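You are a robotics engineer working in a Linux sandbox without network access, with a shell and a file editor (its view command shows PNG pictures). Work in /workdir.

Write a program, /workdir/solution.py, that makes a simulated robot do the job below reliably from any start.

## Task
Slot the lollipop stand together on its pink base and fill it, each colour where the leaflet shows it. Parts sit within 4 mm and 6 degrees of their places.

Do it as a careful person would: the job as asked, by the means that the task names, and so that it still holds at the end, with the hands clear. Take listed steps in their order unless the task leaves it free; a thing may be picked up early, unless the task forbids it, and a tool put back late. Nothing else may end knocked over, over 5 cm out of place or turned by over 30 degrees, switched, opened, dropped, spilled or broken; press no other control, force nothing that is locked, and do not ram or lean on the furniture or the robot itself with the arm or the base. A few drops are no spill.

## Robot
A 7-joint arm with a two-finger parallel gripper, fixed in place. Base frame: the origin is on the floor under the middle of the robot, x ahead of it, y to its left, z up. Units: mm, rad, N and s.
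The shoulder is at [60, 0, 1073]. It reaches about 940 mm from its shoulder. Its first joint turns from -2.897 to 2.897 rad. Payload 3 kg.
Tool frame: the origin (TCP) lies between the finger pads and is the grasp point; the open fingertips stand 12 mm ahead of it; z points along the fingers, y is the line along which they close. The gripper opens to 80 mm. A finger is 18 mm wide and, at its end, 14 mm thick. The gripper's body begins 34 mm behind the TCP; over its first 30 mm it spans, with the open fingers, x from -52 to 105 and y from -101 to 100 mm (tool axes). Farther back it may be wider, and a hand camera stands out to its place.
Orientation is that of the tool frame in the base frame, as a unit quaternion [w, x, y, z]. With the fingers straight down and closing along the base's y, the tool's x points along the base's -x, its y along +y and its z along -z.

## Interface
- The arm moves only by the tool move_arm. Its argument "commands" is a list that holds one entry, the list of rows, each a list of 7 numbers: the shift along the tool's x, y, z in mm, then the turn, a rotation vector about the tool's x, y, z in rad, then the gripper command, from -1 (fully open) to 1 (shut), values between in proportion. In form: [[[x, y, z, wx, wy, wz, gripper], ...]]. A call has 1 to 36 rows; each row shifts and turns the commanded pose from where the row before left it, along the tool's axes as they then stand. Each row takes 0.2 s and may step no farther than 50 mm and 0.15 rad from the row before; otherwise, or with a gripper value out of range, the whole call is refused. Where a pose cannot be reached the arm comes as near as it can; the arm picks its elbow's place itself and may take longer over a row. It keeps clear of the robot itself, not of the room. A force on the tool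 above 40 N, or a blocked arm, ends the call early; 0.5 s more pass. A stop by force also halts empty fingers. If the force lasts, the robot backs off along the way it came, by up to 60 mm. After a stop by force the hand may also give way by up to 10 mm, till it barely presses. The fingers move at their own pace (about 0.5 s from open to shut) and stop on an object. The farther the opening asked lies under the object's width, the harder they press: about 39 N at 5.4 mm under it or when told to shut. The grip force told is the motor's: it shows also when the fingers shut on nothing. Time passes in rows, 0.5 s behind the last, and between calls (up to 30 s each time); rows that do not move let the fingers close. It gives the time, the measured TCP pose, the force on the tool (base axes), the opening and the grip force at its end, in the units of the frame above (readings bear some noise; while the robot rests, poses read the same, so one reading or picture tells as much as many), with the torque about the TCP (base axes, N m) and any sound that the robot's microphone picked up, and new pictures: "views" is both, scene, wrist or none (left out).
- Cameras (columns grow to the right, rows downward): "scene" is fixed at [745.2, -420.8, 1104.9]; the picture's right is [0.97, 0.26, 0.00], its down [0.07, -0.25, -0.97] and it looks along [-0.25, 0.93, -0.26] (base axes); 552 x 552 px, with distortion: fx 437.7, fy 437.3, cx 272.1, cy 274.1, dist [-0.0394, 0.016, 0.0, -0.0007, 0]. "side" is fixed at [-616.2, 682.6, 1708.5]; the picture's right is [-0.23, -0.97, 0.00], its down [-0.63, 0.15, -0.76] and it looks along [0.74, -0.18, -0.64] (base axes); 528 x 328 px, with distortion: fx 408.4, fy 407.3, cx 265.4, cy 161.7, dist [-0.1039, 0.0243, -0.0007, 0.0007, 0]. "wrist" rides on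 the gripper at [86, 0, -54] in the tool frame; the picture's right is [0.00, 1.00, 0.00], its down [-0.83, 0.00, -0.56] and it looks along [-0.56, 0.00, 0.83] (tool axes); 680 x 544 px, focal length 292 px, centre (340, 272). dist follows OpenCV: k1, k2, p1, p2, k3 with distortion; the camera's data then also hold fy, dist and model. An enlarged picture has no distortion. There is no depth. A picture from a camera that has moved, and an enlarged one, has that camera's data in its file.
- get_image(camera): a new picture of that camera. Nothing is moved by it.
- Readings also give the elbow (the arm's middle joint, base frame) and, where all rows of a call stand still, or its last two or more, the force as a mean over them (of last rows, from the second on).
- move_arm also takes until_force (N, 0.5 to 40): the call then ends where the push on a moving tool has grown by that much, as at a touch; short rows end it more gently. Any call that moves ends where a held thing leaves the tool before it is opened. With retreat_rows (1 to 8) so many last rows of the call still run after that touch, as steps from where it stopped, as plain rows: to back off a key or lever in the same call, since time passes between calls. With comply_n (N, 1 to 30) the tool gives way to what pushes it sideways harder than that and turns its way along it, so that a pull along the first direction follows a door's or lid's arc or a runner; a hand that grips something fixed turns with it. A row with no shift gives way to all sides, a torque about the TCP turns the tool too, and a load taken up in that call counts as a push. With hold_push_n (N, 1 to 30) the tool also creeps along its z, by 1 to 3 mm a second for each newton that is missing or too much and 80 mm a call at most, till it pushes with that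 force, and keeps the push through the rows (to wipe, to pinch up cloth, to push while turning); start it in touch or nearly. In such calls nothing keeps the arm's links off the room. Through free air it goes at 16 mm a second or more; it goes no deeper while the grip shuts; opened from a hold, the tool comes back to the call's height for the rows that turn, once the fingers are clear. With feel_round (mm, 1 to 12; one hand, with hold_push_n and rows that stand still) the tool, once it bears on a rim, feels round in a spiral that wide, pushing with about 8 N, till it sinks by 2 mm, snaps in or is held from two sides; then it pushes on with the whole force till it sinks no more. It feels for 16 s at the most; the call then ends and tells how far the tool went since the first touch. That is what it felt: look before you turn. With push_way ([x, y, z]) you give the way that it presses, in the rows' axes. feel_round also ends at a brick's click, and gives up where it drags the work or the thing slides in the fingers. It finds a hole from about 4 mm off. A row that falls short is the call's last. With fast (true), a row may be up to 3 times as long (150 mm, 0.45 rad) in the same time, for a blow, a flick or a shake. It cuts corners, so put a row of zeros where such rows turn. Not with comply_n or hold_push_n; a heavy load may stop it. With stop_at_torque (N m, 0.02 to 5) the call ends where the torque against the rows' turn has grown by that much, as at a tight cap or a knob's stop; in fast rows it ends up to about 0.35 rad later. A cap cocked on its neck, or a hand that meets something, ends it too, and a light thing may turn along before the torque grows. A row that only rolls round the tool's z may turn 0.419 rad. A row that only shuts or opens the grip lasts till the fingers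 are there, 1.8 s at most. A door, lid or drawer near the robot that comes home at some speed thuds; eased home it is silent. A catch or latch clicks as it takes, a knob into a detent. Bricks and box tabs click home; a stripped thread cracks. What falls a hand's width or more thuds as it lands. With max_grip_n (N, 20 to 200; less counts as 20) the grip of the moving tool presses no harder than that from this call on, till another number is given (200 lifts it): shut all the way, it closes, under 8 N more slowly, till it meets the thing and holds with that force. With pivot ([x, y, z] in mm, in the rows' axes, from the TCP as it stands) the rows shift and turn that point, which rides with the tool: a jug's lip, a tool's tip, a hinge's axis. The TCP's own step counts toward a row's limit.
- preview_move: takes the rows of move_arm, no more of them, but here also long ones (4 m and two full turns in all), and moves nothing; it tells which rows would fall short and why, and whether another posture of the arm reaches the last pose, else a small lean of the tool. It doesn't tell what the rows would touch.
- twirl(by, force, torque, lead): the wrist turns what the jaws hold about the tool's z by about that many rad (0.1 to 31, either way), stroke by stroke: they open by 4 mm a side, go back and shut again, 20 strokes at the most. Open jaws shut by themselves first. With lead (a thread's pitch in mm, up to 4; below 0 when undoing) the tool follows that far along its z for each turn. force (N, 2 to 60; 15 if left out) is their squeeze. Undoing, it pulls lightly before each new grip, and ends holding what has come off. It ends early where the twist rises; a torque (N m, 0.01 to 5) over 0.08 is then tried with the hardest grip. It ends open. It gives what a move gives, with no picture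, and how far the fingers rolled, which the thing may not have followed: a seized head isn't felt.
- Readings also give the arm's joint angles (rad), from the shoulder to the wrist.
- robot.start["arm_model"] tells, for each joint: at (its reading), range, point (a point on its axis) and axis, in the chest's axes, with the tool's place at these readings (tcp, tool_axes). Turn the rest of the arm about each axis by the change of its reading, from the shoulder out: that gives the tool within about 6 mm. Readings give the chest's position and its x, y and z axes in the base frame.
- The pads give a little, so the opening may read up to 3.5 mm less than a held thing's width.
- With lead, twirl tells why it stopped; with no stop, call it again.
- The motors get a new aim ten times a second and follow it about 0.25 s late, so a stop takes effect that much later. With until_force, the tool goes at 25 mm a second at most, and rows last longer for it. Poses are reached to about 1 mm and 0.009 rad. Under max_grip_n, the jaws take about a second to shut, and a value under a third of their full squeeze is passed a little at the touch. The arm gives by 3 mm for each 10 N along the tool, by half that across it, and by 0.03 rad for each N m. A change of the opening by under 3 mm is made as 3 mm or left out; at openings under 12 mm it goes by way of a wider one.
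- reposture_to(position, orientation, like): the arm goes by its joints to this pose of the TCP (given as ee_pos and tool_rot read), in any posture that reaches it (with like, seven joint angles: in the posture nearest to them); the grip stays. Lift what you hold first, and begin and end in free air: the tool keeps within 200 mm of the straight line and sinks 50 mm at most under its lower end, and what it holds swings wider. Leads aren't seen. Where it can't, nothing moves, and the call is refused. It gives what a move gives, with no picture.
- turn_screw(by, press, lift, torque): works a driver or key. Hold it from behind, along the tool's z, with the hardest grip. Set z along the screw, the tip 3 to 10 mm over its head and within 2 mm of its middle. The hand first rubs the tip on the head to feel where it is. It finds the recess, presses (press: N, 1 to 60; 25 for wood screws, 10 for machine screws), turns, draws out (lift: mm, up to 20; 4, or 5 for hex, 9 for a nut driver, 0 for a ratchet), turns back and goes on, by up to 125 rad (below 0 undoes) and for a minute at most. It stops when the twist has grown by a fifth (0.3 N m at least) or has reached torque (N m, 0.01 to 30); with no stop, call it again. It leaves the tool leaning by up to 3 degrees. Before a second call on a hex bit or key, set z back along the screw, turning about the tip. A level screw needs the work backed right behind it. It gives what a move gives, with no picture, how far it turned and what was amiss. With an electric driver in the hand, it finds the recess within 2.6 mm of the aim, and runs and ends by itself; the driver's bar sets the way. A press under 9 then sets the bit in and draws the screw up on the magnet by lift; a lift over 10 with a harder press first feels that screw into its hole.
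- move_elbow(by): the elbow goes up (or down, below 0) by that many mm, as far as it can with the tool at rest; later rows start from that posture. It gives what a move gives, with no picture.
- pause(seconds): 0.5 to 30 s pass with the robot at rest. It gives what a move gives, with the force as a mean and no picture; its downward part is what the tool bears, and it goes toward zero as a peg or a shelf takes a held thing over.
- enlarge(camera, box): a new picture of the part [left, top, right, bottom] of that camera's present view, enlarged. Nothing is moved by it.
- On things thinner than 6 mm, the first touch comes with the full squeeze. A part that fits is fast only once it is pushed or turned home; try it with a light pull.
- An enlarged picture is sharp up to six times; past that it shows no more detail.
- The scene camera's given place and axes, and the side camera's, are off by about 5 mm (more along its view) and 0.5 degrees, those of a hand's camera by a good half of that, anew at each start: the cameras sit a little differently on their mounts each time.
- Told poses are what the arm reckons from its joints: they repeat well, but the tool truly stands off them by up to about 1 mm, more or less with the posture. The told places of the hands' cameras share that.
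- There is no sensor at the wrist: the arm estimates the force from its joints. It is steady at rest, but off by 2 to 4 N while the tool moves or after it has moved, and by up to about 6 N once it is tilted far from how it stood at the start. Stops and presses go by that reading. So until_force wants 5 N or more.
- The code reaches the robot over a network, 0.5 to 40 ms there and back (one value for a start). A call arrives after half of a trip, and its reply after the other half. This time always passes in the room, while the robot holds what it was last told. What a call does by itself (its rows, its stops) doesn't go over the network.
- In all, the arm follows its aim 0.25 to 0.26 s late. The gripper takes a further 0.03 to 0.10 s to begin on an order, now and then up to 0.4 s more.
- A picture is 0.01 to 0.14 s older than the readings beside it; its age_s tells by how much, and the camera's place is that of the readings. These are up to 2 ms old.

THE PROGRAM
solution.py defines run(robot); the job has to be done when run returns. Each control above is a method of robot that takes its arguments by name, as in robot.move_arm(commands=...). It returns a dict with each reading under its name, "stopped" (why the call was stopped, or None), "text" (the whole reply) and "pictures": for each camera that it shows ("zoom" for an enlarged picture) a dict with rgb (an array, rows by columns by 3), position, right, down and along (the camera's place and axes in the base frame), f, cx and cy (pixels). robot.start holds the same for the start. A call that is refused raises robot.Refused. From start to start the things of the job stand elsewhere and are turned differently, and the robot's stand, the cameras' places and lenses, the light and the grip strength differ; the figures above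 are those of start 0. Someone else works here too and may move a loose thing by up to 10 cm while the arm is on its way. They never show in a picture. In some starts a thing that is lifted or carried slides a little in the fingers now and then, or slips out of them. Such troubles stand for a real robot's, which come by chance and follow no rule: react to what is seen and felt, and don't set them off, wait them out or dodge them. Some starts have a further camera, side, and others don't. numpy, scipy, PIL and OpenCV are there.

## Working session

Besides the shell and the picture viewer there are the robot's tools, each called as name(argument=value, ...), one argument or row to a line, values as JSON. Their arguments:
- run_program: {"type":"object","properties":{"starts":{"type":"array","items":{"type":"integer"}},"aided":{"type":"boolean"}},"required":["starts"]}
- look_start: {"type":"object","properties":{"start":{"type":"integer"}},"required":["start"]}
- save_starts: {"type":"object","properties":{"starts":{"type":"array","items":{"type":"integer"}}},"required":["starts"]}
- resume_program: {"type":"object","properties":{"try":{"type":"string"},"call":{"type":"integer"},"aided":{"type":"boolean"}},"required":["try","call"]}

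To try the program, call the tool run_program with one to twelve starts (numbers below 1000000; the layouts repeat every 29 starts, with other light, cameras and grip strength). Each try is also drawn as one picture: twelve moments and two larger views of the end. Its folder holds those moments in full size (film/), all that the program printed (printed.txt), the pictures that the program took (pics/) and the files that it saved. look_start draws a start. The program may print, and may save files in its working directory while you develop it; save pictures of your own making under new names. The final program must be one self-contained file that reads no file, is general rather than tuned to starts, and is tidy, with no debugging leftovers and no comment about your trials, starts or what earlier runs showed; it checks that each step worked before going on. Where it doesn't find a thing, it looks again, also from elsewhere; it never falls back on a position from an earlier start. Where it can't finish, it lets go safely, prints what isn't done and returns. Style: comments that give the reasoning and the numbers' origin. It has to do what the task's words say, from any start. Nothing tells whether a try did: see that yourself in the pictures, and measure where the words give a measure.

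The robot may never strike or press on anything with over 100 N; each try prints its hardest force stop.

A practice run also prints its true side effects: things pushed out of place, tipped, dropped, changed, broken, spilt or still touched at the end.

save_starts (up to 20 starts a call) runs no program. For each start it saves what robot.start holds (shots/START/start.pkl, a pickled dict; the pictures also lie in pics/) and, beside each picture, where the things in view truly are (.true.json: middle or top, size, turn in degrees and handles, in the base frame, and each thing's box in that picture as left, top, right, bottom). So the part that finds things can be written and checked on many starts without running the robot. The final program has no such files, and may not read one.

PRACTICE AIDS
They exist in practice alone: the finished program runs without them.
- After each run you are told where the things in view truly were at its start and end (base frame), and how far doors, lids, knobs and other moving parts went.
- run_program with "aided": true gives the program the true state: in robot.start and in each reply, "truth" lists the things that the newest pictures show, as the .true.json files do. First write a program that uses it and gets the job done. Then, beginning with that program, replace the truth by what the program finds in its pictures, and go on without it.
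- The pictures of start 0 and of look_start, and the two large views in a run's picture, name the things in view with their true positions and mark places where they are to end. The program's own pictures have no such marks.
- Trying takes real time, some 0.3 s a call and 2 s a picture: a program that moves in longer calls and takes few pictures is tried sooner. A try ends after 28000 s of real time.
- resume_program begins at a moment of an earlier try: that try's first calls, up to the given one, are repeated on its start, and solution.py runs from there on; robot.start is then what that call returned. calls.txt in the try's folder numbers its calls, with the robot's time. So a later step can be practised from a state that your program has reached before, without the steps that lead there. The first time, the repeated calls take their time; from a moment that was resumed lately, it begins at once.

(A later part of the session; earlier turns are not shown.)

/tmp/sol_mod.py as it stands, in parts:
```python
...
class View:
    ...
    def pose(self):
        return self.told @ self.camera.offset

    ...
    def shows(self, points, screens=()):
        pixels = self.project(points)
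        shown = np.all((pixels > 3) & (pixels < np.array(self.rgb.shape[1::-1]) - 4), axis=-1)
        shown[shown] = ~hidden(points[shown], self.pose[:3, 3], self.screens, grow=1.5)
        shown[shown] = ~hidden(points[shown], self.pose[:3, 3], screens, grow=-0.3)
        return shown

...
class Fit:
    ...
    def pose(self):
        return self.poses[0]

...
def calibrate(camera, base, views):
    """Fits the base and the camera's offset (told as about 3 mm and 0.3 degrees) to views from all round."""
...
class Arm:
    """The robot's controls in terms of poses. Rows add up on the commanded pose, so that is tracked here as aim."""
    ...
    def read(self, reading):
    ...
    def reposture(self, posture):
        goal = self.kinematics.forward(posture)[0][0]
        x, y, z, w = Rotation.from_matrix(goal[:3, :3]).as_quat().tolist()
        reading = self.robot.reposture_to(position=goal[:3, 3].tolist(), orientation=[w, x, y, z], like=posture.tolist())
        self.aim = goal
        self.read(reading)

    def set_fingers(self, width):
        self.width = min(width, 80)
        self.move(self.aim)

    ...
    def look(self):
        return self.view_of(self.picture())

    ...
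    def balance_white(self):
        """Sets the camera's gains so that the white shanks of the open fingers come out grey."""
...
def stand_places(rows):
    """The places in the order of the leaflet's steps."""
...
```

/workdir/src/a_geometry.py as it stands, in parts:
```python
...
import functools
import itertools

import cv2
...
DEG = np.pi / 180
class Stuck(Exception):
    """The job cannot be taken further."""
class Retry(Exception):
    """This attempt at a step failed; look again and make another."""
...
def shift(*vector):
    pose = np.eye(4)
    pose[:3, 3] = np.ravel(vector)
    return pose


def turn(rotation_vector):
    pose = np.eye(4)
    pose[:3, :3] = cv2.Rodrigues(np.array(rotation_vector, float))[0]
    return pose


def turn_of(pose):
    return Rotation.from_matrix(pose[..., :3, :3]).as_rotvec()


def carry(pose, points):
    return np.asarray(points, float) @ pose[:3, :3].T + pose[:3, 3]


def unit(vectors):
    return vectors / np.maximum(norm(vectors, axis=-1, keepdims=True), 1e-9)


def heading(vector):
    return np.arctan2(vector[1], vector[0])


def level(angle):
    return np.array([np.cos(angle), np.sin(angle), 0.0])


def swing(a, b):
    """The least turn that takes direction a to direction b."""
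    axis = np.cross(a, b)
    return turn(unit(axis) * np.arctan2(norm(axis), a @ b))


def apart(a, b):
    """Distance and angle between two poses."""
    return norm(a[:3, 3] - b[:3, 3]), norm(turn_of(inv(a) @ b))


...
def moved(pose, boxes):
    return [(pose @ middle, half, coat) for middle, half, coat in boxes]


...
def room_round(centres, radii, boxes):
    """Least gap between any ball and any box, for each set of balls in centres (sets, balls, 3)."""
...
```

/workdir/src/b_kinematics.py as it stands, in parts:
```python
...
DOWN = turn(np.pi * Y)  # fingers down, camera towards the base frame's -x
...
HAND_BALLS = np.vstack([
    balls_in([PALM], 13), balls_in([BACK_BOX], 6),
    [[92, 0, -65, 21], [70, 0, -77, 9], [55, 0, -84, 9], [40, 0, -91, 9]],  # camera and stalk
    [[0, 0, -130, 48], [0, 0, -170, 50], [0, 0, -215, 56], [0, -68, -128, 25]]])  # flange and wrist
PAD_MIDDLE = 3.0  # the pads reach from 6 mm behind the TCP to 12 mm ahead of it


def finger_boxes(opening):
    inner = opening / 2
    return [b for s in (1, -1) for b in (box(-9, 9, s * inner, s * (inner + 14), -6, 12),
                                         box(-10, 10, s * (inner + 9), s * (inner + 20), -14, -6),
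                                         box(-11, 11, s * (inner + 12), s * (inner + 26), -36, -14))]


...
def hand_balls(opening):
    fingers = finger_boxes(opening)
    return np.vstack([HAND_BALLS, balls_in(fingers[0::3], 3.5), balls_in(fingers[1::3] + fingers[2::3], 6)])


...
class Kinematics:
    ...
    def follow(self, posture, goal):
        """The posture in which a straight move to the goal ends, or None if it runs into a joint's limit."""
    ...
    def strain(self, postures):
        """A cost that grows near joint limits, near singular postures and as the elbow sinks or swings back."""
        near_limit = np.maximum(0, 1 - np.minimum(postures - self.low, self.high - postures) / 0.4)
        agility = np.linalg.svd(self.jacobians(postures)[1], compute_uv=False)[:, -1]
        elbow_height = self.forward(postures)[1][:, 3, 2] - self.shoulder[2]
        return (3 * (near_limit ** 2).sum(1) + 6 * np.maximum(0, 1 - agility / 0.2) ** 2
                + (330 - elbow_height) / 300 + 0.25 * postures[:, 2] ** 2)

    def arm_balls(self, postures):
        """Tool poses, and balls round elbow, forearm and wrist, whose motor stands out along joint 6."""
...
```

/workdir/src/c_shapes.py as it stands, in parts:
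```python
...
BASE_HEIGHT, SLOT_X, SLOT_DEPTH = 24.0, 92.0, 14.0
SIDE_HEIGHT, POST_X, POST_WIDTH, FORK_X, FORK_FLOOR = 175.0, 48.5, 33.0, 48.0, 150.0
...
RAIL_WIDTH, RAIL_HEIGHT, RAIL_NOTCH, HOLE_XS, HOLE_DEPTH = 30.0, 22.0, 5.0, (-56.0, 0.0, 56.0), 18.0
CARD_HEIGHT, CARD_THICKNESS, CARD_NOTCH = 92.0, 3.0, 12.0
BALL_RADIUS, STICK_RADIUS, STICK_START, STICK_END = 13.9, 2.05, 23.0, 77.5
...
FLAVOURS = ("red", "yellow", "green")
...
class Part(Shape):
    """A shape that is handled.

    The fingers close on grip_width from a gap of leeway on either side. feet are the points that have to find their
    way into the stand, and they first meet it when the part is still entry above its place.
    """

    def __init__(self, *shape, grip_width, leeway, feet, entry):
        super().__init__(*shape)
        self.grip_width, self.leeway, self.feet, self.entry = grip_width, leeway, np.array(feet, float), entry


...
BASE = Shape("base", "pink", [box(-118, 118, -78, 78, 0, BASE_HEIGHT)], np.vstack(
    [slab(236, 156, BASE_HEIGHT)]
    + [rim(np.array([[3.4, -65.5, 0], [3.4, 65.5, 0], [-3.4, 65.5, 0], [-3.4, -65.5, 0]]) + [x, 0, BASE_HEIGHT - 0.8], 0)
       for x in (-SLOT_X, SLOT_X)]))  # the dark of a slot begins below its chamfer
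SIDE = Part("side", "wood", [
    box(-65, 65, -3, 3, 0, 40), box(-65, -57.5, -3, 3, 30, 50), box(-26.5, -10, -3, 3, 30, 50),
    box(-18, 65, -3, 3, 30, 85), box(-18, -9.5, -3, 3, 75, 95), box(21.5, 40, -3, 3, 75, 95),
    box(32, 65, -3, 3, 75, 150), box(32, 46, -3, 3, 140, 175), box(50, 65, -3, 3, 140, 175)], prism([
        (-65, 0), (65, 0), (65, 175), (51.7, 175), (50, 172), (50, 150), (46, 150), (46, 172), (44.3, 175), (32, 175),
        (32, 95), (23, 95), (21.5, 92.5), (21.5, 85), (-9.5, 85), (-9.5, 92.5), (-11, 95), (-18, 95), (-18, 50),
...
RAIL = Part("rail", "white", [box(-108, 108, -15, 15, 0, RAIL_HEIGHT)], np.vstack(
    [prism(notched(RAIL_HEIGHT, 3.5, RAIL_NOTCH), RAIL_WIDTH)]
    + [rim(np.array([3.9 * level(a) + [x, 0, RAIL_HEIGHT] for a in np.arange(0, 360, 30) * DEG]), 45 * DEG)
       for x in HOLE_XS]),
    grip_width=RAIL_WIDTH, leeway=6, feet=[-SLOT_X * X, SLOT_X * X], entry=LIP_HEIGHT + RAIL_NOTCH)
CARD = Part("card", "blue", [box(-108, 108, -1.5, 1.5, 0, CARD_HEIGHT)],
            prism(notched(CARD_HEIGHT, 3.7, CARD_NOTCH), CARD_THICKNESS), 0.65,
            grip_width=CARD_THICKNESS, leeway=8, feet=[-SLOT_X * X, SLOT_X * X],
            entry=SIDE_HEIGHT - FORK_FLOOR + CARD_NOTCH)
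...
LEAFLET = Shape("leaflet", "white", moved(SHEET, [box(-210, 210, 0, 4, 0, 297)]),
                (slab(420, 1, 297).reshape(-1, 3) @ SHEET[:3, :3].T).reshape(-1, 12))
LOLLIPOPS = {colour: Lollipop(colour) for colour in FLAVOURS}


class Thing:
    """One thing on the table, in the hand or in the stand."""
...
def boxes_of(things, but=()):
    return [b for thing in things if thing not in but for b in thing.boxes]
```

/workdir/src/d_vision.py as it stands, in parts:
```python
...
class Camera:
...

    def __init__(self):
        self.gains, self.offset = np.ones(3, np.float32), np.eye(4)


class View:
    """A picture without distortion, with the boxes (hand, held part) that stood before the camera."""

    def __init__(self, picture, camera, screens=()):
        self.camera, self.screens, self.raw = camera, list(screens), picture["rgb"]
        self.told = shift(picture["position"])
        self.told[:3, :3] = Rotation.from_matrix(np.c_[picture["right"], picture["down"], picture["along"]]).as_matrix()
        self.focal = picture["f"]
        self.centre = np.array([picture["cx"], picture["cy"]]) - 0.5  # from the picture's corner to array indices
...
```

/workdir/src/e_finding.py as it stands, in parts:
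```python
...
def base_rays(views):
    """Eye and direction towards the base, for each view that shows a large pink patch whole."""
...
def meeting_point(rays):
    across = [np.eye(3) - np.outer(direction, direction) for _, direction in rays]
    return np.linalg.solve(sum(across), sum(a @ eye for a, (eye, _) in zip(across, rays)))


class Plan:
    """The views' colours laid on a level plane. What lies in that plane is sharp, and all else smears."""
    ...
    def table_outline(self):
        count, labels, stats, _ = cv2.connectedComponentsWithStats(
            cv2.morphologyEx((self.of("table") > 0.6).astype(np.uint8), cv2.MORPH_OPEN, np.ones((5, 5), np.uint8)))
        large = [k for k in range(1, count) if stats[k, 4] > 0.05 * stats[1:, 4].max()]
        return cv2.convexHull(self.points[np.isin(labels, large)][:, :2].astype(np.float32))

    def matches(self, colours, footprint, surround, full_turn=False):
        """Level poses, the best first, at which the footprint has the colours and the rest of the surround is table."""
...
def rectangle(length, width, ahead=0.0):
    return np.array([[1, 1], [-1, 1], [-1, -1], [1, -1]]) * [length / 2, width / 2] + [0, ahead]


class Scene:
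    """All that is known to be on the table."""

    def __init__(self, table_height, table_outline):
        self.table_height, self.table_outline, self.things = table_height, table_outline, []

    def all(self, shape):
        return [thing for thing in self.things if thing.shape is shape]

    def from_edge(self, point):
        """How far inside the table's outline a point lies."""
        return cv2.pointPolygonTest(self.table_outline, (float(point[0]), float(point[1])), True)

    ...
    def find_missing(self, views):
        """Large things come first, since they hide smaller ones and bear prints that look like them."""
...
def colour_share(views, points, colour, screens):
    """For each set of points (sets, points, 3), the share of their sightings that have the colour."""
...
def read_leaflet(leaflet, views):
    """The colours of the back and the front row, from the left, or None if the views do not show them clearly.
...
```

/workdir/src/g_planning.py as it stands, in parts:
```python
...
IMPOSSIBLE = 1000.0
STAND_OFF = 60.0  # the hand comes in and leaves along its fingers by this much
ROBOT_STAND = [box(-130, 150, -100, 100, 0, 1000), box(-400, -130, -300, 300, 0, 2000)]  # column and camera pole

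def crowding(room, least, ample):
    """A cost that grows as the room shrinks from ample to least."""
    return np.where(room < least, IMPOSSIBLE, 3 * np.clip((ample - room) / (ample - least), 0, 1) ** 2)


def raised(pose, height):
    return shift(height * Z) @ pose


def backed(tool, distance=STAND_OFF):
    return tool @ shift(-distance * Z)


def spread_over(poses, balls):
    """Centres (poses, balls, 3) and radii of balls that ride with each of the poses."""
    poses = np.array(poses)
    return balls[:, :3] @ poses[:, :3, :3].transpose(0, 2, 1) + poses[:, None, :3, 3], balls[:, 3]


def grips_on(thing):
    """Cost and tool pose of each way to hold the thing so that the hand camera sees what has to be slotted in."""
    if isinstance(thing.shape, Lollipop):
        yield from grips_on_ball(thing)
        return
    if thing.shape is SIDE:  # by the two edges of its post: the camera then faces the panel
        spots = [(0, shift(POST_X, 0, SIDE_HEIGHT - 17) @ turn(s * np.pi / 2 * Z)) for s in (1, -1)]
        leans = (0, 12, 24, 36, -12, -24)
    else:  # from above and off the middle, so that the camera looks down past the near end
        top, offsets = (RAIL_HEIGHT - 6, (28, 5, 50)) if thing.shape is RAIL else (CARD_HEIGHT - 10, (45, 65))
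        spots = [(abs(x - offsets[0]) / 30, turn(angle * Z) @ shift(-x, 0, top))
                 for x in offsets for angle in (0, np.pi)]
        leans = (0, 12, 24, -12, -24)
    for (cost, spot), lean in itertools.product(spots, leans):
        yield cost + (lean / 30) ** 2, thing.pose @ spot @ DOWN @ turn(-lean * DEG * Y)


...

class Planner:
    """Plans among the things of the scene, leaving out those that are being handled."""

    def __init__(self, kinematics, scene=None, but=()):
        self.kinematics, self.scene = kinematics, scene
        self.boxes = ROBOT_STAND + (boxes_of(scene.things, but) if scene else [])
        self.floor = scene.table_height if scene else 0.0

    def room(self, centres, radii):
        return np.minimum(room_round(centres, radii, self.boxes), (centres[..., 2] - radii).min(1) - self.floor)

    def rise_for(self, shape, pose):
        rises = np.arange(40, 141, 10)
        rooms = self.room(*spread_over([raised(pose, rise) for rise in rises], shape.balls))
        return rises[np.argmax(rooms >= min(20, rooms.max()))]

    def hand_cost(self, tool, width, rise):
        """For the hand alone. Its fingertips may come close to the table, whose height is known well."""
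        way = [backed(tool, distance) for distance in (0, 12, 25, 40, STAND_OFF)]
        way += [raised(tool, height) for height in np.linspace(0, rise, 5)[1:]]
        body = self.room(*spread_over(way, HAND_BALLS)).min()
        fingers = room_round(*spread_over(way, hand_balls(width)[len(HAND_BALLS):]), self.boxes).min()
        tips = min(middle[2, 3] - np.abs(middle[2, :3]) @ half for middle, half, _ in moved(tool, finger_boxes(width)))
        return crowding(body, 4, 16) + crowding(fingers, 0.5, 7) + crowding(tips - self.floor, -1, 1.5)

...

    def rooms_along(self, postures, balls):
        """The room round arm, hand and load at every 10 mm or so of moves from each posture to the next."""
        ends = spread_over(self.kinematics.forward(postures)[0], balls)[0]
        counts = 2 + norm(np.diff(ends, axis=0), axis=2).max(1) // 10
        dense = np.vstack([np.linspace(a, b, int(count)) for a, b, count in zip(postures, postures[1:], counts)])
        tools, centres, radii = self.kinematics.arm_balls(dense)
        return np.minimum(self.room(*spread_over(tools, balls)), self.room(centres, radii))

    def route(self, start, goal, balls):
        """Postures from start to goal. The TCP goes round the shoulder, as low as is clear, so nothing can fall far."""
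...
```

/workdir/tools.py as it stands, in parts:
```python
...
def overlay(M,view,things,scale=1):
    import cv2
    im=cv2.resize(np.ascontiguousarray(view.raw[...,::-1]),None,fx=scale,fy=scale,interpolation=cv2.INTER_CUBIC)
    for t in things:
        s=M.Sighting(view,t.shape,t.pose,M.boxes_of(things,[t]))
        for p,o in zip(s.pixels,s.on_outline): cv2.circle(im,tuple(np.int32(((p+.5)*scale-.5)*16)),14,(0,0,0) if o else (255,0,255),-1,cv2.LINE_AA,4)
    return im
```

```bash
cd /workdir; python3 - <<'E'
p='src/g_planning.py';s=open(p).read()
a=s.index("def grips_on(thing):");b=s.index("class Planner:")
s=s[:a]+'''def tools_round(point, azimuth, tilts):
    """Tool poses at a point, from all sides, with the fingers closing along a level line."""
    return [shift(point) @ turn((azimuth + aside * DEG) * Z) @ turn(tilt * DEG * Y) @ DOWN
            for aside in range(0, 360, 15) for tilt in tilts]


def grips_to_fit(thing):
    """Cost, tool pose and width of each grip in which the hand camera sees what has to be slotted in."""
    if isinstance(thing.shape, Lollipop):
        # By the ball, the stick slanting towards the camera: its tip is then seen, and the hand keeps off the card.
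        stick = -thing.pose[:3, 2]
        for tool in tools_round(thing.pose[:3, 3], heading(stick), range(-54, 55, 9)):
            x, y, z = stick @ tool[:3, :3]
            slant = np.arctan2(x, z) / DEG
            if abs(y) < 0.55 and 30 < slant < 58:
                yield ((slant - 45) / 14) ** 2 + (y / 0.45) ** 2, backed(tool, BALL_AHEAD), BALL_WIDTH
        return
    if thing.shape is SIDE:  # by the two edges of its post, so that the camera faces the panel
        spots = [(0, shift(POST_X, 0, SIDE_HEIGHT - 17) @ turn(s * np.pi / 2 * Z)) for s in (1, -1)]
        width, leans = POST_WIDTH, (0, 12, 24, 36, -12, -24)
    else:  # from above and off the middle, so that the camera looks down past the near end
        width, top, offsets = ((RAIL_WIDTH, RAIL_HEIGHT - 6, (28, 5, 50)) if thing.shape is RAIL
                               else (CARD_THICKNESS, CARD_HEIGHT - 10, (45, 65)))
        spots = [(abs(x - offsets[0]) / 30, turn(angle * Z) @ shift(-x, 0, top))
                 for x in offsets for angle in (0, np.pi)]
        leans = (0, 12, 24, -12, -24)
    for (cost, spot), lean in itertools.product(spots, leans):
        yield cost + (lean / 30) ** 2, thing.pose @ spot @ DOWN @ turn(-lean * DEG * Y), width


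def grips_to_shift(thing):
    """As above, for merely laying a thing elsewhere. Any grip on a lollipop will do that keeps off its frill."""
    if not isinstance(thing.shape, Lollipop):
        yield from grips_to_fit(thing)
        return
    stick = -thing.pose[:3, 2]
    for tool in tools_round(thing.pose[:3, 3], heading(stick), range(-36, 37, 12)):
        sideways, steepness = abs(stick @ tool[:3, 1]), -tool[2, 2]
        if sideways < 0.55:
            yield 2 * sideways + 3 * (1 - steepness), backed(tool, BALL_AHEAD), BALL_WIDTH
        if sideways < 0.05:
            yield 4 + 6 * (1 - steepness), shift((STICK_START + 12) * stick) @ backed(tool, 6), 2 * STICK_RADIUS


def alike_poses(shape, pose):
    """The poses in which a shape fills the same room."""
    count = 24 if isinstance(shape, Lollipop) else 1 if shape is SIDE else 2
    return [pose @ turn(2 * np.pi * k / count * Z) for k in range(count)]


def nearest_alike(shape, pose, near):
    if isinstance(shape, Lollipop):
        return shift(pose[:3, 3]) @ swing(near[:3, 2], pose[:3, 2]) @ shift(-near[:3, 3]) @ near
    return min(alike_poses(shape, pose), key=lambda alike: apart(alike, near)[1])


class Reach(typing.NamedTuple):
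    """How the hand takes or leaves a thing."""
    cost: float = IMPOSSIBLE
    tool: np.ndarray = None
    width: float = 0.0  # of the thing between the pads
    gap: float = 0.0  # of the open fingers
    rise: float = 0.0  # that lifts the thing clear of all else
    empty: np.ndarray = None  # posture from which the empty hand moves in
    laden: np.ndarray = None  # posture with the thing lifted


def cheapest(reaches):
    return sorted(reaches, key=lambda reach: reach.cost)


'''+s[b:]
a=s.index("    def hand_cost(self");b=s.index("    def rooms_along(")
s=s[:a]+'''    def for_hand(self, tool, width, rise, cost=0.0):
        """Weighs a pose of the hand alone. Its tips may come close to the table, whose height is known well."""
        way = [backed(tool, distance) for distance in (0, 12, 25, 40, STAND_OFF)]
        way += [raised(tool, height) for height in np.linspace(0, rise, 5)[1:]]
        cost += crowding(self.room(*spread_over(way, HAND_BALLS)).min(), 4, 16)
        reaches = [Reach()]
        for gap, risk in ((round(width + 14), 0), (round(width + 7), 1)) if cost < IMPOSSIBLE else ():
            fingers = room_round(*spread_over(way, hand_balls(gap)[len(HAND_BALLS):]), self.boxes).min()
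            tips = min(pose[2, 3] - np.abs(pose[2, :3]) @ half for pose, half, _ in moved(tool, finger_boxes(gap)))
            risk += crowding(fingers, 0.5, 7) + crowding(tips - self.floor, -1, 1.5)
            reaches.append(Reach(cost + risk, tool, width, gap, rise))
            if risk < 1:
                break
        return cheapest(reaches)[0]

    def for_arm(self, reach):
        """Adds the best posture of the arm, and its cost."""
        postures = self.kinematics.postures(reach.tool) if reach.cost < IMPOSSIBLE else []
        if len(postures):
            rooms = self.room(*self.kinematics.arm_balls(postures)[1:])
            costs = self.kinematics.strain(postures) + crowding(rooms, 8, 45)
            for index in np.argsort(costs)[:12:4]:
                empty, laden = (self.kinematics.follow(postures[index], end)
                                for end in (backed(reach.tool), raised(reach.tool, reach.rise)))
                if costs[index] < IMPOSSIBLE and empty is not None and laden is not None:
                    return reach._replace(cost=reach.cost + costs[index], empty=empty, laden=laden)
        return Reach()

    def delivery(self, shape, hold, width, goals, bound=IMPOSSIBLE):
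        """The best way to leave a thing at one of alike goals, given its pose in the tool frame."""
        best, rise = Reach(), self.rise_for(shape, goals[0])
        for reach in cheapest(self.for_hand(goal @ inv(hold), width, rise) for goal in goals):
            if reach.cost < min(best.cost, bound):
                best = cheapest([best, self.for_arm(reach)])[0]
        return best

    def picks(self, thing, grips):
        """The grips for which the hand has room. A thing that lies under another is taken only if need be."""
        lifted = spread_over([raised(thing.pose, height) for height in (3, 6, 10, 15)], thing.shape.balls)
        covered = room_round(*lifted, boxes_of(t for t in self.things if isinstance(t.shape, Part))).min() < -1.5
        rise = self.rise_for(thing.shape, thing.pose)
        return cheapest(self.for_hand(tool, width, rise, cost + 3 * covered) for cost, tool, width in grips)

    def transfer(self, thing, picks, goals, bound=IMPOSSIBLE):
        """The best of the picks for bringing the thing to a goal, with the cost of the whole."""
        best = Reach()
        for pick in picks:
            pick = self.for_arm(pick) if pick.cost < bound else pick
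            if pick.cost < bound:
                hold = inv(pick.tool) @ thing.pose
                total = pick.cost + self.delivery(thing.shape, hold, pick.width, goals, bound - pick.cost).cost
                if total < bound:
                    best, bound = pick._replace(cost=total), total - 0.3  # a smaller gain is not worth the search
        return best

    def fitting(self, thing, goal):
        return self.transfer(thing, self.picks(thing, grips_to_fit(thing)), alike_poses(thing.shape, goal))

    def free_spots(self, thing):
        """Poses in which the thing could lie on the table within easy reach, the roomy and near ones first."""
        lying = shift(-thing.pose[:3, 3]) @ thing.pose
        if isinstance(thing.shape, Lollipop):
            dip = np.arcsin((BALL_RADIUS - STICK_RADIUS) / (STICK_END - STICK_RADIUS))
            axis, height = np.cos(dip) * level(heading(lying[:3, 2])) + np.sin(dip) * Z, BALL_RADIUS
        else:
            axis, height = Z, 0
        lying = raised(swing(lying[:3, 2], axis) @ lying, self.floor + height)
        spots = [shift(self.kinematics.shoulder * [1, 1, 0] + radius * level(azimuth * DEG)) @ turn(yaw * DEG * Z) @ lying
                 for radius in range(380, 760, 45) for azimuth in range(-150, 150, 5) for yaw in range(0, 360, 45)]
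        spots = [spot for spot in spots if self.scene.from_edge(spot[:3, 3]) > 55
                 and min(map(self.scene.from_edge, carry(spot, thing.shape.feet))) > 45]
        rooms = room_round(*spread_over(spots, thing.shape.balls), self.boxes)
        costs = crowding(rooms, 15, 55) + [norm(spot[:3, 3] - thing.pose[:3, 3]) / 300 for spot in spots]
        return [spots[index] for index in np.argsort(costs) if costs[index] < IMPOSSIBLE]

'''+s[b:]
s=s.replace('''    """Plans among the things of the scene, leaving out those that are being handled."""

    def __init__(self, kinematics, scene=None, but=()):
        self.kinematics, self.scene = kinematics, scene
        self.boxes = ROBOT_STAND + (boxes_of(scene.things, but) if scene else [])
        self.floor = scene.table_height if scene else 0.0
''','''    """Plans over the scene's table, among the given things."""

    def __init__(self, kinematics, scene, things):
        self.kinematics, self.scene, self.things = kinematics, scene, things
        self.boxes, self.floor = ROBOT_STAND + boxes_of(things), scene.table_height
''')
s=s.replace('''ROBOT_STAND = [''','''BALL_WIDTH, BALL_AHEAD = 26.0, 4.5  # a ball sinks into the pads' grooves; held this far out, the tips clear the table
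ROBOT_STAND = [''')
open(p,'w').write(s)
p='src/a_geometry.py';s=open(p).read()
s=s.replace('import itertools','import itertools\nimport typing')
open(p,'w').write(s)
p='src/b_kinematics.py';s=open(p).read()
s=s.replace("PAD_MIDDLE = 3.0  # the pads reach from 6 mm behind the TCP to 12 mm ahead of it\n","")
open(p,'w').write(s)
import re
p='src/c_shapes.py';s=open(p).read()
s=re.sub(r"grip_width=\w+, leeway=\d+, ","",s)
s=s.replace('''    """A shape that is handled.

    The fingers close on grip_width from a gap of leeway on either side. feet are the points that have to find their
    way into the stand, and they first meet it when the part is still entry above its place.
    """

    def __init__(self, *shape, grip_width, leeway, feet, entry):
        super().__init__(*shape)
        self.grip_width, self.leeway, self.feet, self.entry = grip_width, leeway, np.array(feet, float), entry
''','''    """A shape whose feet have to find their way into the stand, which they meet while still entry above their place."""

    def __init__(self, *shape, feet, entry):
        super().__init__(*shape)
        self.feet, self.entry = np.array(feet, float), entry
''')
open(p,'w').write(s)
p='src/e_finding.py';s=open(p).read()
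s=s.replace('''    def __init__(self, table_height, table_outline):
        self.table_height, self.table_outline, self.things = table_height, table_outline, []
''','''    def __init__(self):
        self.table_height, self.table_outline, self.things = 0.0, None, []

    def missing(self):
        return [shape.name for shape, count in KIT.items() if len(self.all(shape)) < count]

    def gone(self, thing, views):
        """Whether the views look on the thing's place and show another colour there."""
        points, screens = carry(thing.pose, thing.shape.inside), boxes_of(self.things, [thing])
        shown = sum(view.shows(points, screens).mean() for view in views)
        return shown > 0.6 and colour_share(views, points[None], thing.shape.colour, screens)[0] < 0.15
''')
open(p,'w').write(s)
p='src/c_shapes.py';s=open(p).read()
s=s.replace('''for colour in FLAVOURS}
''','''for colour in FLAVOURS}
KIT = {LEAFLET: 1, SIDE: 2, RAIL: 2, CARD: 1, **dict.fromkeys(LOLLIPOPS.values(), 2)}
''')
open(p,'w').write(s)
E
cat > src/i_job.py <<'E'
# ---------------------------------------------------------------------------------------------------------------------
# The job
# ---------------------------------------------------------------------------------------------------------------------

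TOUCH = 9.0  # N; the force reading is off by up to 4 N on the move
AWKWARD = 4.5  # a dearer grip than this is so cramped that the thing is better laid elsewhere first


class Job:
    def __init__(self, robot):
        self.arm, self.scene = Arm(robot), Scene()
        self.base, self.places = None, []
        self.held, self.hold, self.pick = None, None, None  # the thing in the hand, its pose there, how it was taken

    def planner(self, but=None, also=()):
        things = [thing for thing in (*self.scene.things, *also) if thing not in (but, self.held)]
        return Planner(self.arm.kinematics, self.scene, things)

    def stand(self):
        return [self.base] + [place.thing for place in self.places if place.thing]

    def loose(self, shape):
        return [thing for thing in self.scene.all(shape) if thing not in self.stand()]

    # Moving ----------------------------------------------------------------------------------------------------------

    def check_hold(self):
        if self.held:
            self.held.pose = self.arm.tool @ self.hold
            if self.arm.opening < 0.4 * self.pick.width:
                lost, self.held = self.held, None
                self.scene.things.remove(lost)
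                raise Retry(f"the {lost.shape.name} has slipped out")

    def move(self, goal, **options):
        self.arm.move(goal, **options)
        self.check_hold()

    def steer(self, goal, **options):
        """Moves so that the measured pose, which lags the commanded one by up to 1.5 mm, ends at the goal."""
        self.move(goal @ inv(self.arm.tool) @ self.arm.aim, **options)

    def travel(self, posture):
        balls = hand_balls(round(self.arm.opening))
        if self.held:
            load = self.held.shape.balls
            balls = np.vstack([balls, np.c_[carry(self.hold, load[:, :3]), load[:, 3]]])
        for waypoint in self.planner().route(self.arm.posture, posture, balls):
            self.arm.reposture(waypoint)
            self.check_hold()
            if self.arm.stopped:
                raise Retry("the arm was stopped on its way")

    # Looking ---------------------------------------------------------------------------------------------------------

    def look_from(self, tools):
        views = []
        for tool in tools:
            reach = self.planner().for_arm(self.planner().for_hand(backed(tool, -STAND_OFF), 66, 0))
            if reach.cost < IMPOSSIBLE:
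                self.travel(reach.empty)
                views.append(self.arm.look())
        return views

    def azimuth_of(self, point):
        return heading(point - self.arm.kinematics.shoulder)

    def overhead(self, azimuth, yaw=0.0, tilt=0.1, radius=480):
        """A pose for looking down, a little over shoulder height: nothing on a table reaches up there."""
        point = self.arm.kinematics.shoulder + (radius + 120) * level(azimuth) - 120 * level(azimuth + yaw) + 30 * Z
        return shift(point) @ turn((azimuth + yaw) * Z) @ turn(tilt * Y) @ DOWN

    def look_round(self, azimuth):
        """Views of one part of the table from the left, the right and the front."""
        return self.look_from(self.overhead(azimuth, yaw * DEG, tilt, 450)
                              for yaw, tilt in ((-80, 0.25), (0, 0.55), (80, 0.25)))

    def sweep(self, azimuth):
        return self.look_from(self.overhead(azimuth + aside * DEG) for aside in (-50, -25, 0, 25))

    def find_base(self):
        """Turns from where the hand is until the base is seen, and learns the camera's place and the table from it."""
        first = self.azimuth_of(self.arm.tool[:3, 3])
        for aside in (0, 30, 60, -30, 90, -60, 120, -90, -120):
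            for eye, direction in base_rays(self.look_from([self.overhead(first + aside * DEG)])):
                azimuth = self.azimuth_of(eye + 400 * direction / max(-direction[2], 0.3))  # about table height
                views = self.sweep(azimuth) + self.look_round(azimuth)
                rays = base_rays(views)
                middle = meeting_point(rays) if len(rays) > 1 else eye
                for top in Plan(views, middle, 200, middle[2]).matches(["pink"], rectangle(236, 156),
                                                                       rectangle(276, 196))[:1]:
                    base = Thing(BASE, raised(top, -BASE_HEIGHT))
                    for _ in range(2):
                        fit = calibrate(self.arm.camera, base, views)
                        base.pose = fit.pose
                    if fit.good:
                        self.base, self.scene.things, self.scene.table_height = base, [base], base.pose[2, 3]
                        self.scene.table_outline = Plan(views, middle, 900, base.pose[2, 3]).table_outline()
                        return views
                    self.arm.camera.offset = np.eye(4)
        raise Stuck("the pink base was not found")

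    def complete_scene(self, views):
        """Finds what is not known yet, looking from further places for as long as something is missing."""
        self.scene.find_missing(views)
        for aside in (-25, 20, -50, 0, 45):
            if not self.scene.missing():
                break
            views = views[-3:] + self.look_round(self.azimuth_of(self.base.middle) + aside * DEG)
            self.scene.find_missing(views)

    def survey(self):
        self.arm.set_fingers(80)
        self.arm.balance_white()
        views = self.find_base()
        self.complete_scene(views)
        for leaflet in self.scene.all(LEAFLET):
            rows = read_leaflet(leaflet, views) or read_leaflet(
                leaflet, self.look_round(self.azimuth_of(carry(leaflet.pose, 150 * X))))
            if rows:
                self.places = stand_places(rows)
                return
        raise Stuck("the leaflet could not be read")

    def look_again(self, near):
        """Forgets whatever is no longer where it was, and finds it anew."""
        self.arm.set_fingers(80)
        views = self.look_round(self.azimuth_of(near))
        self.fit_stand(views)
        for thing in [thing for thing in self.scene.things if thing not in self.stand()]:
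            fit = fit_things([thing], views, 2, 0.02, boxes_of(self.scene.things, [thing]))
            if fit.good and not self.scene.gone(thing, views):
                thing.pose = fit.pose
            elif fit.samples > 60:
                self.scene.things.remove(thing)
        self.complete_scene(views)

    def fit_stand(self, views):
        """Brings the stand's pose up to date. It is taken as one body, from its base and sides."""
        frame = [thing for thing in self.stand() if thing.shape in (BASE, RAIL)]
        fit = fit_things(frame, views, (2, 2, 1), (0.004, 0.004, 0.012), boxes_of(self.scene.things, frame))
        if not fit.good:
            raise Retry("the stand is not where it was")
        change = fit.pose @ inv(self.base.pose)
        for thing in self.stand():
            thing.pose = change @ thing.pose

    def fit_held(self, views):
        """Measures the thing's pose in the hand. The pads fix it across them; along them it can slide and pivot."""
        turns = np.array([0.04] * 3 if isinstance(self.held.shape, Lollipop) else [0.008, 0.03, 0.008])
        for widen in (1, 5):
            fit = fit_things([self.held], views, (2 * widen, 1, 2 * widen), turns * widen,
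                             boxes_of(self.scene.things, [self.held]), self.arm.tool)
            if fit.good:
                self.held.pose, self.hold = fit.pose, inv(self.arm.tool) @ fit.pose
                return
        raise Retry(f"the {self.held.shape.name} is not seen in the hand")

    # Taking and leaving ----------------------------------------------------------------------------------------------

    def take(self, thing, pick):
        self.arm.set_fingers(pick.gap)
        self.travel(pick.empty)
        tool = pick.tool
        for distance in (20, 0):  # it may be moved at any time, so it is looked at before each leg
            view = self.arm.look()
            fit = fit_things([thing], [view], (2.5, 2.5, 0.7), (0.015, 0.015, 0.04),
                             boxes_of(self.scene.things, [thing]))
            if not fit.good or self.scene.gone(thing, [view]):
                self.move(backed(tool))
                raise Retry(f"the {thing.shape.name} is not where it was")
            change = fit.pose @ inv(thing.pose)
            tool = shift(carry(change, tool[:3, 3])) @ turn(turn_of(change) * Z) @ shift(-tool[:3, 3]) @ tool
            thing.pose = fit.pose
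            self.steer(backed(tool, distance), step=5, until_force=TOUCH)
        self.arm.set_fingers(0)
        if abs(self.arm.opening - pick.width) > min(4, 0.6 * pick.width):
            self.arm.set_fingers(pick.gap)
            self.move(backed(tool))
            raise Retry(f"the fingers missed the {thing.shape.name}")
        self.held, self.hold, self.pick = thing, inv(self.arm.tool) @ thing.pose, pick
        self.move(raised(self.arm.aim, pick.rise), step=8)
        self.fit_held([self.arm.look()])

    def release(self, gap):
        self.held.pose, self.held = self.arm.tool @ self.hold, None
        self.arm.set_fingers(gap)
        self.move(backed(self.arm.aim), step=8)

    def lay_elsewhere(self, thing, goal, coming):
        """Lays a thing where it can be taken for its goal, even once the coming parts stand. True if there is a way."""
        now, later = self.planner(thing), self.planner(thing, coming)
        picks = cheapest(now.for_arm(pick) for pick in now.picks(thing, grips_to_shift(thing)))[:12]
        spots = (spot for spot in later.free_spots(thing)[:60] if later.fitting(Thing(thing.shape, spot), goal).cost < 3)
        for spot in itertools.islice(spots, 10 * (picks[0].cost < IMPOSSIBLE)):
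            pick = now.transfer(thing, picks, [spot], picks[0].cost + 4)
            if pick.cost < IMPOSSIBLE:
                hold = inv(pick.tool) @ thing.pose
                self.take(thing, pick)
                drop = now.delivery(thing.shape, hold, pick.width, [spot])
                self.travel(drop.laden)
                self.move(raised(drop.tool, 12))
                self.steer(drop.tool, step=2, until_force=TOUCH)
                self.release(drop.gap)
                return True
        return False

    def misfit(self, goal):
        """How far each foot of the held thing is from its place."""
        return carry(self.held.pose, self.held.shape.feet) - carry(goal, self.held.shape.feet)

    def sight(self, place):
        """Measures the held thing and the stand in one picture, so that the camera's own errors cancel. Gives the goal."""
        view = self.arm.look()
        self.fit_held([view])
        self.fit_stand([view])
        return nearest_alike(place.shape, self.base.pose @ place.pose, self.held.pose)

    def seat(self, place):
        shape = place.shape
        drop = self.planner().delivery(shape, self.hold, self.pick.width, alike_poses(shape, self.base.pose @ place.pose))
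        if drop.cost >= IMPOSSIBLE:
            raise Retry("the grip does not suit the place")
        self.travel(drop.laden)
        goal = self.sight(place)
        for _ in range(4):
            for _ in range(3):
                for height in (12, 7, 4):
                    self.steer(raised(goal, shape.entry + height) @ inv(self.hold), step=5, until_force=TOUCH)
                goal = self.sight(place)
                if norm(self.misfit(goal)[:, :2], axis=1).max() < 0.8:
                    break
            for height in (shape.entry - 3, -3):
                self.steer(raised(goal, height) @ inv(self.hold), step=1.5, until_force=TOUCH)
                if self.arm.stopped:
                    break
            goal = self.sight(place)
            if self.misfit(goal)[:, 2].max() < 2:
                place.thing = self.held
                self.release(drop.gap)
                return
        self.move(raised(self.arm.aim, drop.rise))
        raise Retry("it does not go in")

    # The steps -------------------------------------------------------------------------------------------------------

    def choose_front(self):
        """The base is the same both ways round. The stand faces the arm, and failing that the lollipops."""
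        sweets = np.mean([thing.middle for thing in self.scene.things if isinstance(thing.shape, Lollipop)], 0)
        front = unit(self.arm.kinematics.shoulder - self.base.middle) + 0.6 * unit(sweets - self.base.middle)
        self.base.pose = min(alike_poses(BASE, self.base.pose), key=lambda pose: pose[:3, 1] @ front)

    def coming(self, place):
        """Stand-ins for the parts that will be in the stand by the time this place is filled."""
        before = self.places[:self.places.index(place)]
        return [Thing(other.shape, self.base.pose @ other.pose) for other in before if not other.thing]

    def clear_the_way(self):
        """Goes through the job in thought. What the growing stand would put out of reach is laid elsewhere now."""
        used = []
        for place in self.places:
            goal, coming = self.base.pose @ place.pose, self.coming(place)
            costs = {thing: Planner(self.arm.kinematics, self.scene,
                                    [other for other in self.scene.things + coming if other not in (thing, *used)]
                                    ).fitting(thing, goal).cost for thing in self.loose(place.shape) if thing not in used}
            for thing in sorted(costs, key=costs.get)[:1]:
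                used.append(thing)
                if costs[thing] > AWKWARD and place.shape not in (SIDE, CARD):
                    self.lay_elsewhere(thing, goal, coming)

    def fill(self, place):
        if not self.held:
            goal = self.base.pose @ place.pose
            picks = {thing: self.planner(thing).fitting(thing, goal) for thing in self.loose(place.shape)}
            if not picks:
                raise Retry(f"no {place.shape.name} is to be seen")
            thing = min(picks, key=lambda thing: picks[thing].cost)
            if picks[thing].cost >= IMPOSSIBLE:
                if place.shape in (SIDE, CARD) or not self.lay_elsewhere(thing, goal, []):
                    raise Retry(f"the {place.shape.name} cannot be reached")
                return
            self.take(thing, picks[thing])
        self.seat(place)

    def keep_trying(self, step, *arguments):
        for _ in range(4):
            try:
                return step(*arguments)
            except Retry as trouble:
                print("Trying again:", trouble)
                if not self.held:
                    self.look_again(self.arm.tool[:3, 3])
        raise Stuck("a step kept failing")

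    def do(self):
        self.survey()
        self.choose_front()
        self.keep_trying(self.clear_the_way)
        for place in self.places:
            while not place.thing:
                self.keep_trying(self.fill, place)
        self.look_from([self.overhead(self.azimuth_of(self.base.middle))])


def run(robot):
    job = Job(robot)
    try:
        job.do()
    except Stuck as trouble:
        print("Not finished:", trouble)
E
cat > dev/overlay.py <<'E'


# ======== DEV OVERLAY ========
import pickle,time,traceback
np.set_printoptions(precision=1,suppress=True,linewidth=220)
_L=open('log.txt','w');_J=[None];_N=[0];_TR=[[]];_T=[0];_C=[0]
def _log(*a): print('%5.0f c%-3d'%(_T[0],_C[0]),*a,file=_L,flush=True)
def _wrap(cls,name,before=None,after=None):
    f=getattr(cls,name)
    def g(self,*a,**k):
        if before: before(self,*a,**k)
        r=f(self,*a,**k)
        if after: after(self,r,*a,**k)
        return r
    setattr(cls,name,g)
class _Rob:
    def __init__(s,r): s.r=r;s.start=r.start;s.Refused=r.Refused
    def __getattr__(s,n):
        def g(**k):
            _C[0]+=1
            try: r=getattr(s.r,n)(**k)
            except s.Refused as e: _log('REFUSED',n,e);raise
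            _T[0]=r.get('time_s',_T[0])
            if r.get('truth') and r.get('pictures'): _TR[0]=r['truth']
            ex={a:b for a,b in r.items() if a not in('stopped','text','time_s','ee_pos','tool_rot','force','ft_torque','opening','grip_force','joint angles','elbow','chest position','chest axes','pictures','truth','age_s') and 'mean' not in a}
            if r.get('stopped') or ex: _log('   !',n,(r.get('stopped') or '')[:70],ex,r.get('force'),r.get('opening'))
            return r
        return g
_CEN={'base':[0,0,12],'side':[0,0,87.5],'rail':[0,0,11],'card':[0,0,46],'panel holder':[0,0,13],'drilled block':[0,0,14],'leaflet':[0,96,133]}
def _err(t):
    c=carry(t.pose,_CEN.get(t.shape.name,[0,0,-31.8]))
    e=[(c-x['centre'],x['tilt']) for x in _TR[0] if t.shape.name in x['name']]
    return min(e,key=lambda v:norm(v[0])) if e else ''
def _saw(self,v,pic):
    j=_J[0];_N[0]+=1;v.n=_N[0]
    pickle.dump(dict(pic={k:x for k,x in pic.items() if k!='rgb'},png=cv2.imencode('.png',pic['rgb'])[1],tool=self.tool,opening=self.opening,posture=self.posture,gains=self.camera.gains,offset=self.camera.offset,
      things=[(t.shape.name,t.pose,t is j.held) for t in j.scene.things],h=j.scene.table_height,outline=j.scene.table_outline,truth=_TR[0]),open('v%03d.pkl'%v.n,'wb'))
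_wrap(Arm,'view_of',after=_saw)
_ft=fit_things;_Q=[0]
def fit_things(things,views,*a,**k):
    f=_ft(things,views,*a,**k)
    if not _Q[0]: _log('    fit',things[0].shape.name[:6],len(things),'v',[v.n for v in views],'sup %.2f col %.2f n %d'%(f.support,f.colour,f.samples),'d',Thing(things[0].shape,f.pose).middle-things[0].middle,turn_of(f.pose@inv(things[0].pose))/DEG,'err',*_err(Thing(things[0].shape,f.pose)))
    return f
def _q(v):
    def g(*a,**k): _Q[0]=v
    return g
def _fm(s,r,v): _Q[0]=0;_log('found',len(s.things),'missing',s.missing(),'cpu %.0f'%time.process_time())
_wrap(Scene,'find_missing',_q(1),_fm)
_wrap(Job,'survey',after=lambda s,r:_log('cam',s.arm.camera.offset[:3,3],'table %.1f'%s.scene.table_height,[p.name[0] for p in s.places[5:]]))
_wrap(Job,'take',lambda s,t,p:_log('TAKE',t.shape.name,t.pose[:3,3],'cost %.1f gap %d rise %d'%(p.cost,p.gap,p.rise),'z',p.tool[:3,2]*10,'cpu %.0f'%time.process_time()))
_wrap(Job,'seat',lambda s,p:_log('SEAT',p.name))
_wrap(Job,'release',lambda s,*a:_log('RELEASE',s.arm.force))
_wrap(Job,'lay_elsewhere',lambda s,t,*a:_log('LAY',t.shape.name),lambda s,r,*a:_log('laid',r))
_wrap(Job,'look_again',lambda s,*a:_log('LOOK AGAIN'))
_wrap(Job,'steer',after=lambda s,r,g,**k:_log('      steer',s.arm.tool[:3,3]-g[:3,3],turn_of(s.arm.tool@inv(g))*1e3,'F',s.arm.force))
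_wrap(Job,'sight',after=lambda s,r,p:_log('  misfit',*(s.misfit(r)@s.base.pose[:3,:3])))
_print=print
def print(*a,**k):
    if 'file' not in k: _log('PRINT',*a)
    _print(*a,**k)
_wrap(Job,'__init__',after=lambda s,*a:_J.__setitem__(0,s))
_run=run
def run(robot):
    try: _run(_Rob(robot))
    finally: print('t',_T[0],'calls',_C[0],'pics',_N[0],'cpu %.0f'%time.process_time())
E
cat > mk.sh <<'E'
#!/bin/sh
cd /workdir; cat src/*.py > solution.py; [ "$1" = final ] || cat dev/overlay.py >> solution.py; python3 -m py_compile solution.py
E
chmod +x mk.sh; ./mk.sh
```

```text
(no output)
```

run_program(
  starts=[18],
  aided=true,
)

```text
start 18: the program ran to its end; ended at 305 s after 257 calls; force stops 0; side effects: lolly side is still touched; picture: runs/010_start18/film.png
truly, at the start (base frame, mm): stand base middle [561.0, 358.0, 752.0], turned 90.0 degrees; stepped side middle [579.0, 665.0, 833.0], turned -89.0 degrees; stepped side middle [625.0, 586.0, 833.0], turned 91.0 degrees; drilled rail middle [424.0, 629.0, 751.0], turned 86.0 degrees; drilled rail middle [423.0, 389.0, 751.0], turned -87.0 degrees; header card middle [536.0, 623.0, 792.0], turned -89.0 degrees; red lollipop middle [724.0, -67.0, 748.0], turned 140.0 degrees; yellow lollipop middle [748.0, 201.0, 748.0], turned 30.0 degrees; green lollipop middle [430.0, 2.0, 748.0], turned 5.0 degrees; green lollipop middle [396.0, 224.0, 748.0], turned -33.0 degrees; red lollipop middle [468.0, 97.0, 748.0], turned -177.0 degrees; yellow lollipop middle [491.0, 209.0, 748.0], turned -64.0 degrees; drilled block middle [560.0, 100.0, 754.0], turned -90.0 degrees; panel holder middle [580.0, 625.0, 753.0], turned -89.0 degrees
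truly, at the end (base frame, mm): stand base middle [561.0, 359.0, 752.0], turned 90.0 degrees; stepped side middle [559.0, 444.0, 837.0], turned 0.0 degrees; stepped side middle [562.0, 266.0, 879.0], turned 0.0 degrees; drilled rail middle [424.0, 629.0, 751.0], turned 86.0 degrees; drilled rail middle [423.0, 389.0, 751.0], turned -87.0 degrees; header card middle [536.0, 623.0, 792.0], turned -89.0 degrees; red lollipop middle [724.0, -67.0, 748.0], turned 140.0 degrees; yellow lollipop middle [738.0, 212.0, 749.0], turned -12.0 degrees; green lollipop middle [430.0, 2.0, 748.0], turned 5.0 degrees; green lollipop middle [396.0, 224.0, 748.0], turned -33.0 degrees; red lollipop middle [468.0, 97.0, 748.0], turned -177.0 degrees; yellow lollipop middle [491.0, 209.0, 748.0], turned -64.0 degrees; drilled block middle [560.0, 100.0, 754.0], turned -90.0 degrees; leaflet middle [930.0, 137.0, 873.0], turned -86.0 degrees; panel holder middle [580.0, 625.0, 753.0], turned -89.0 degrees
Trying again: it does not go in
Trying again: it does not go in
Trying again: it does not go in
Trying again: it does not go in
Not finished: a step kept failing
t 304.6 calls 257 pics 71 cpu 30
```

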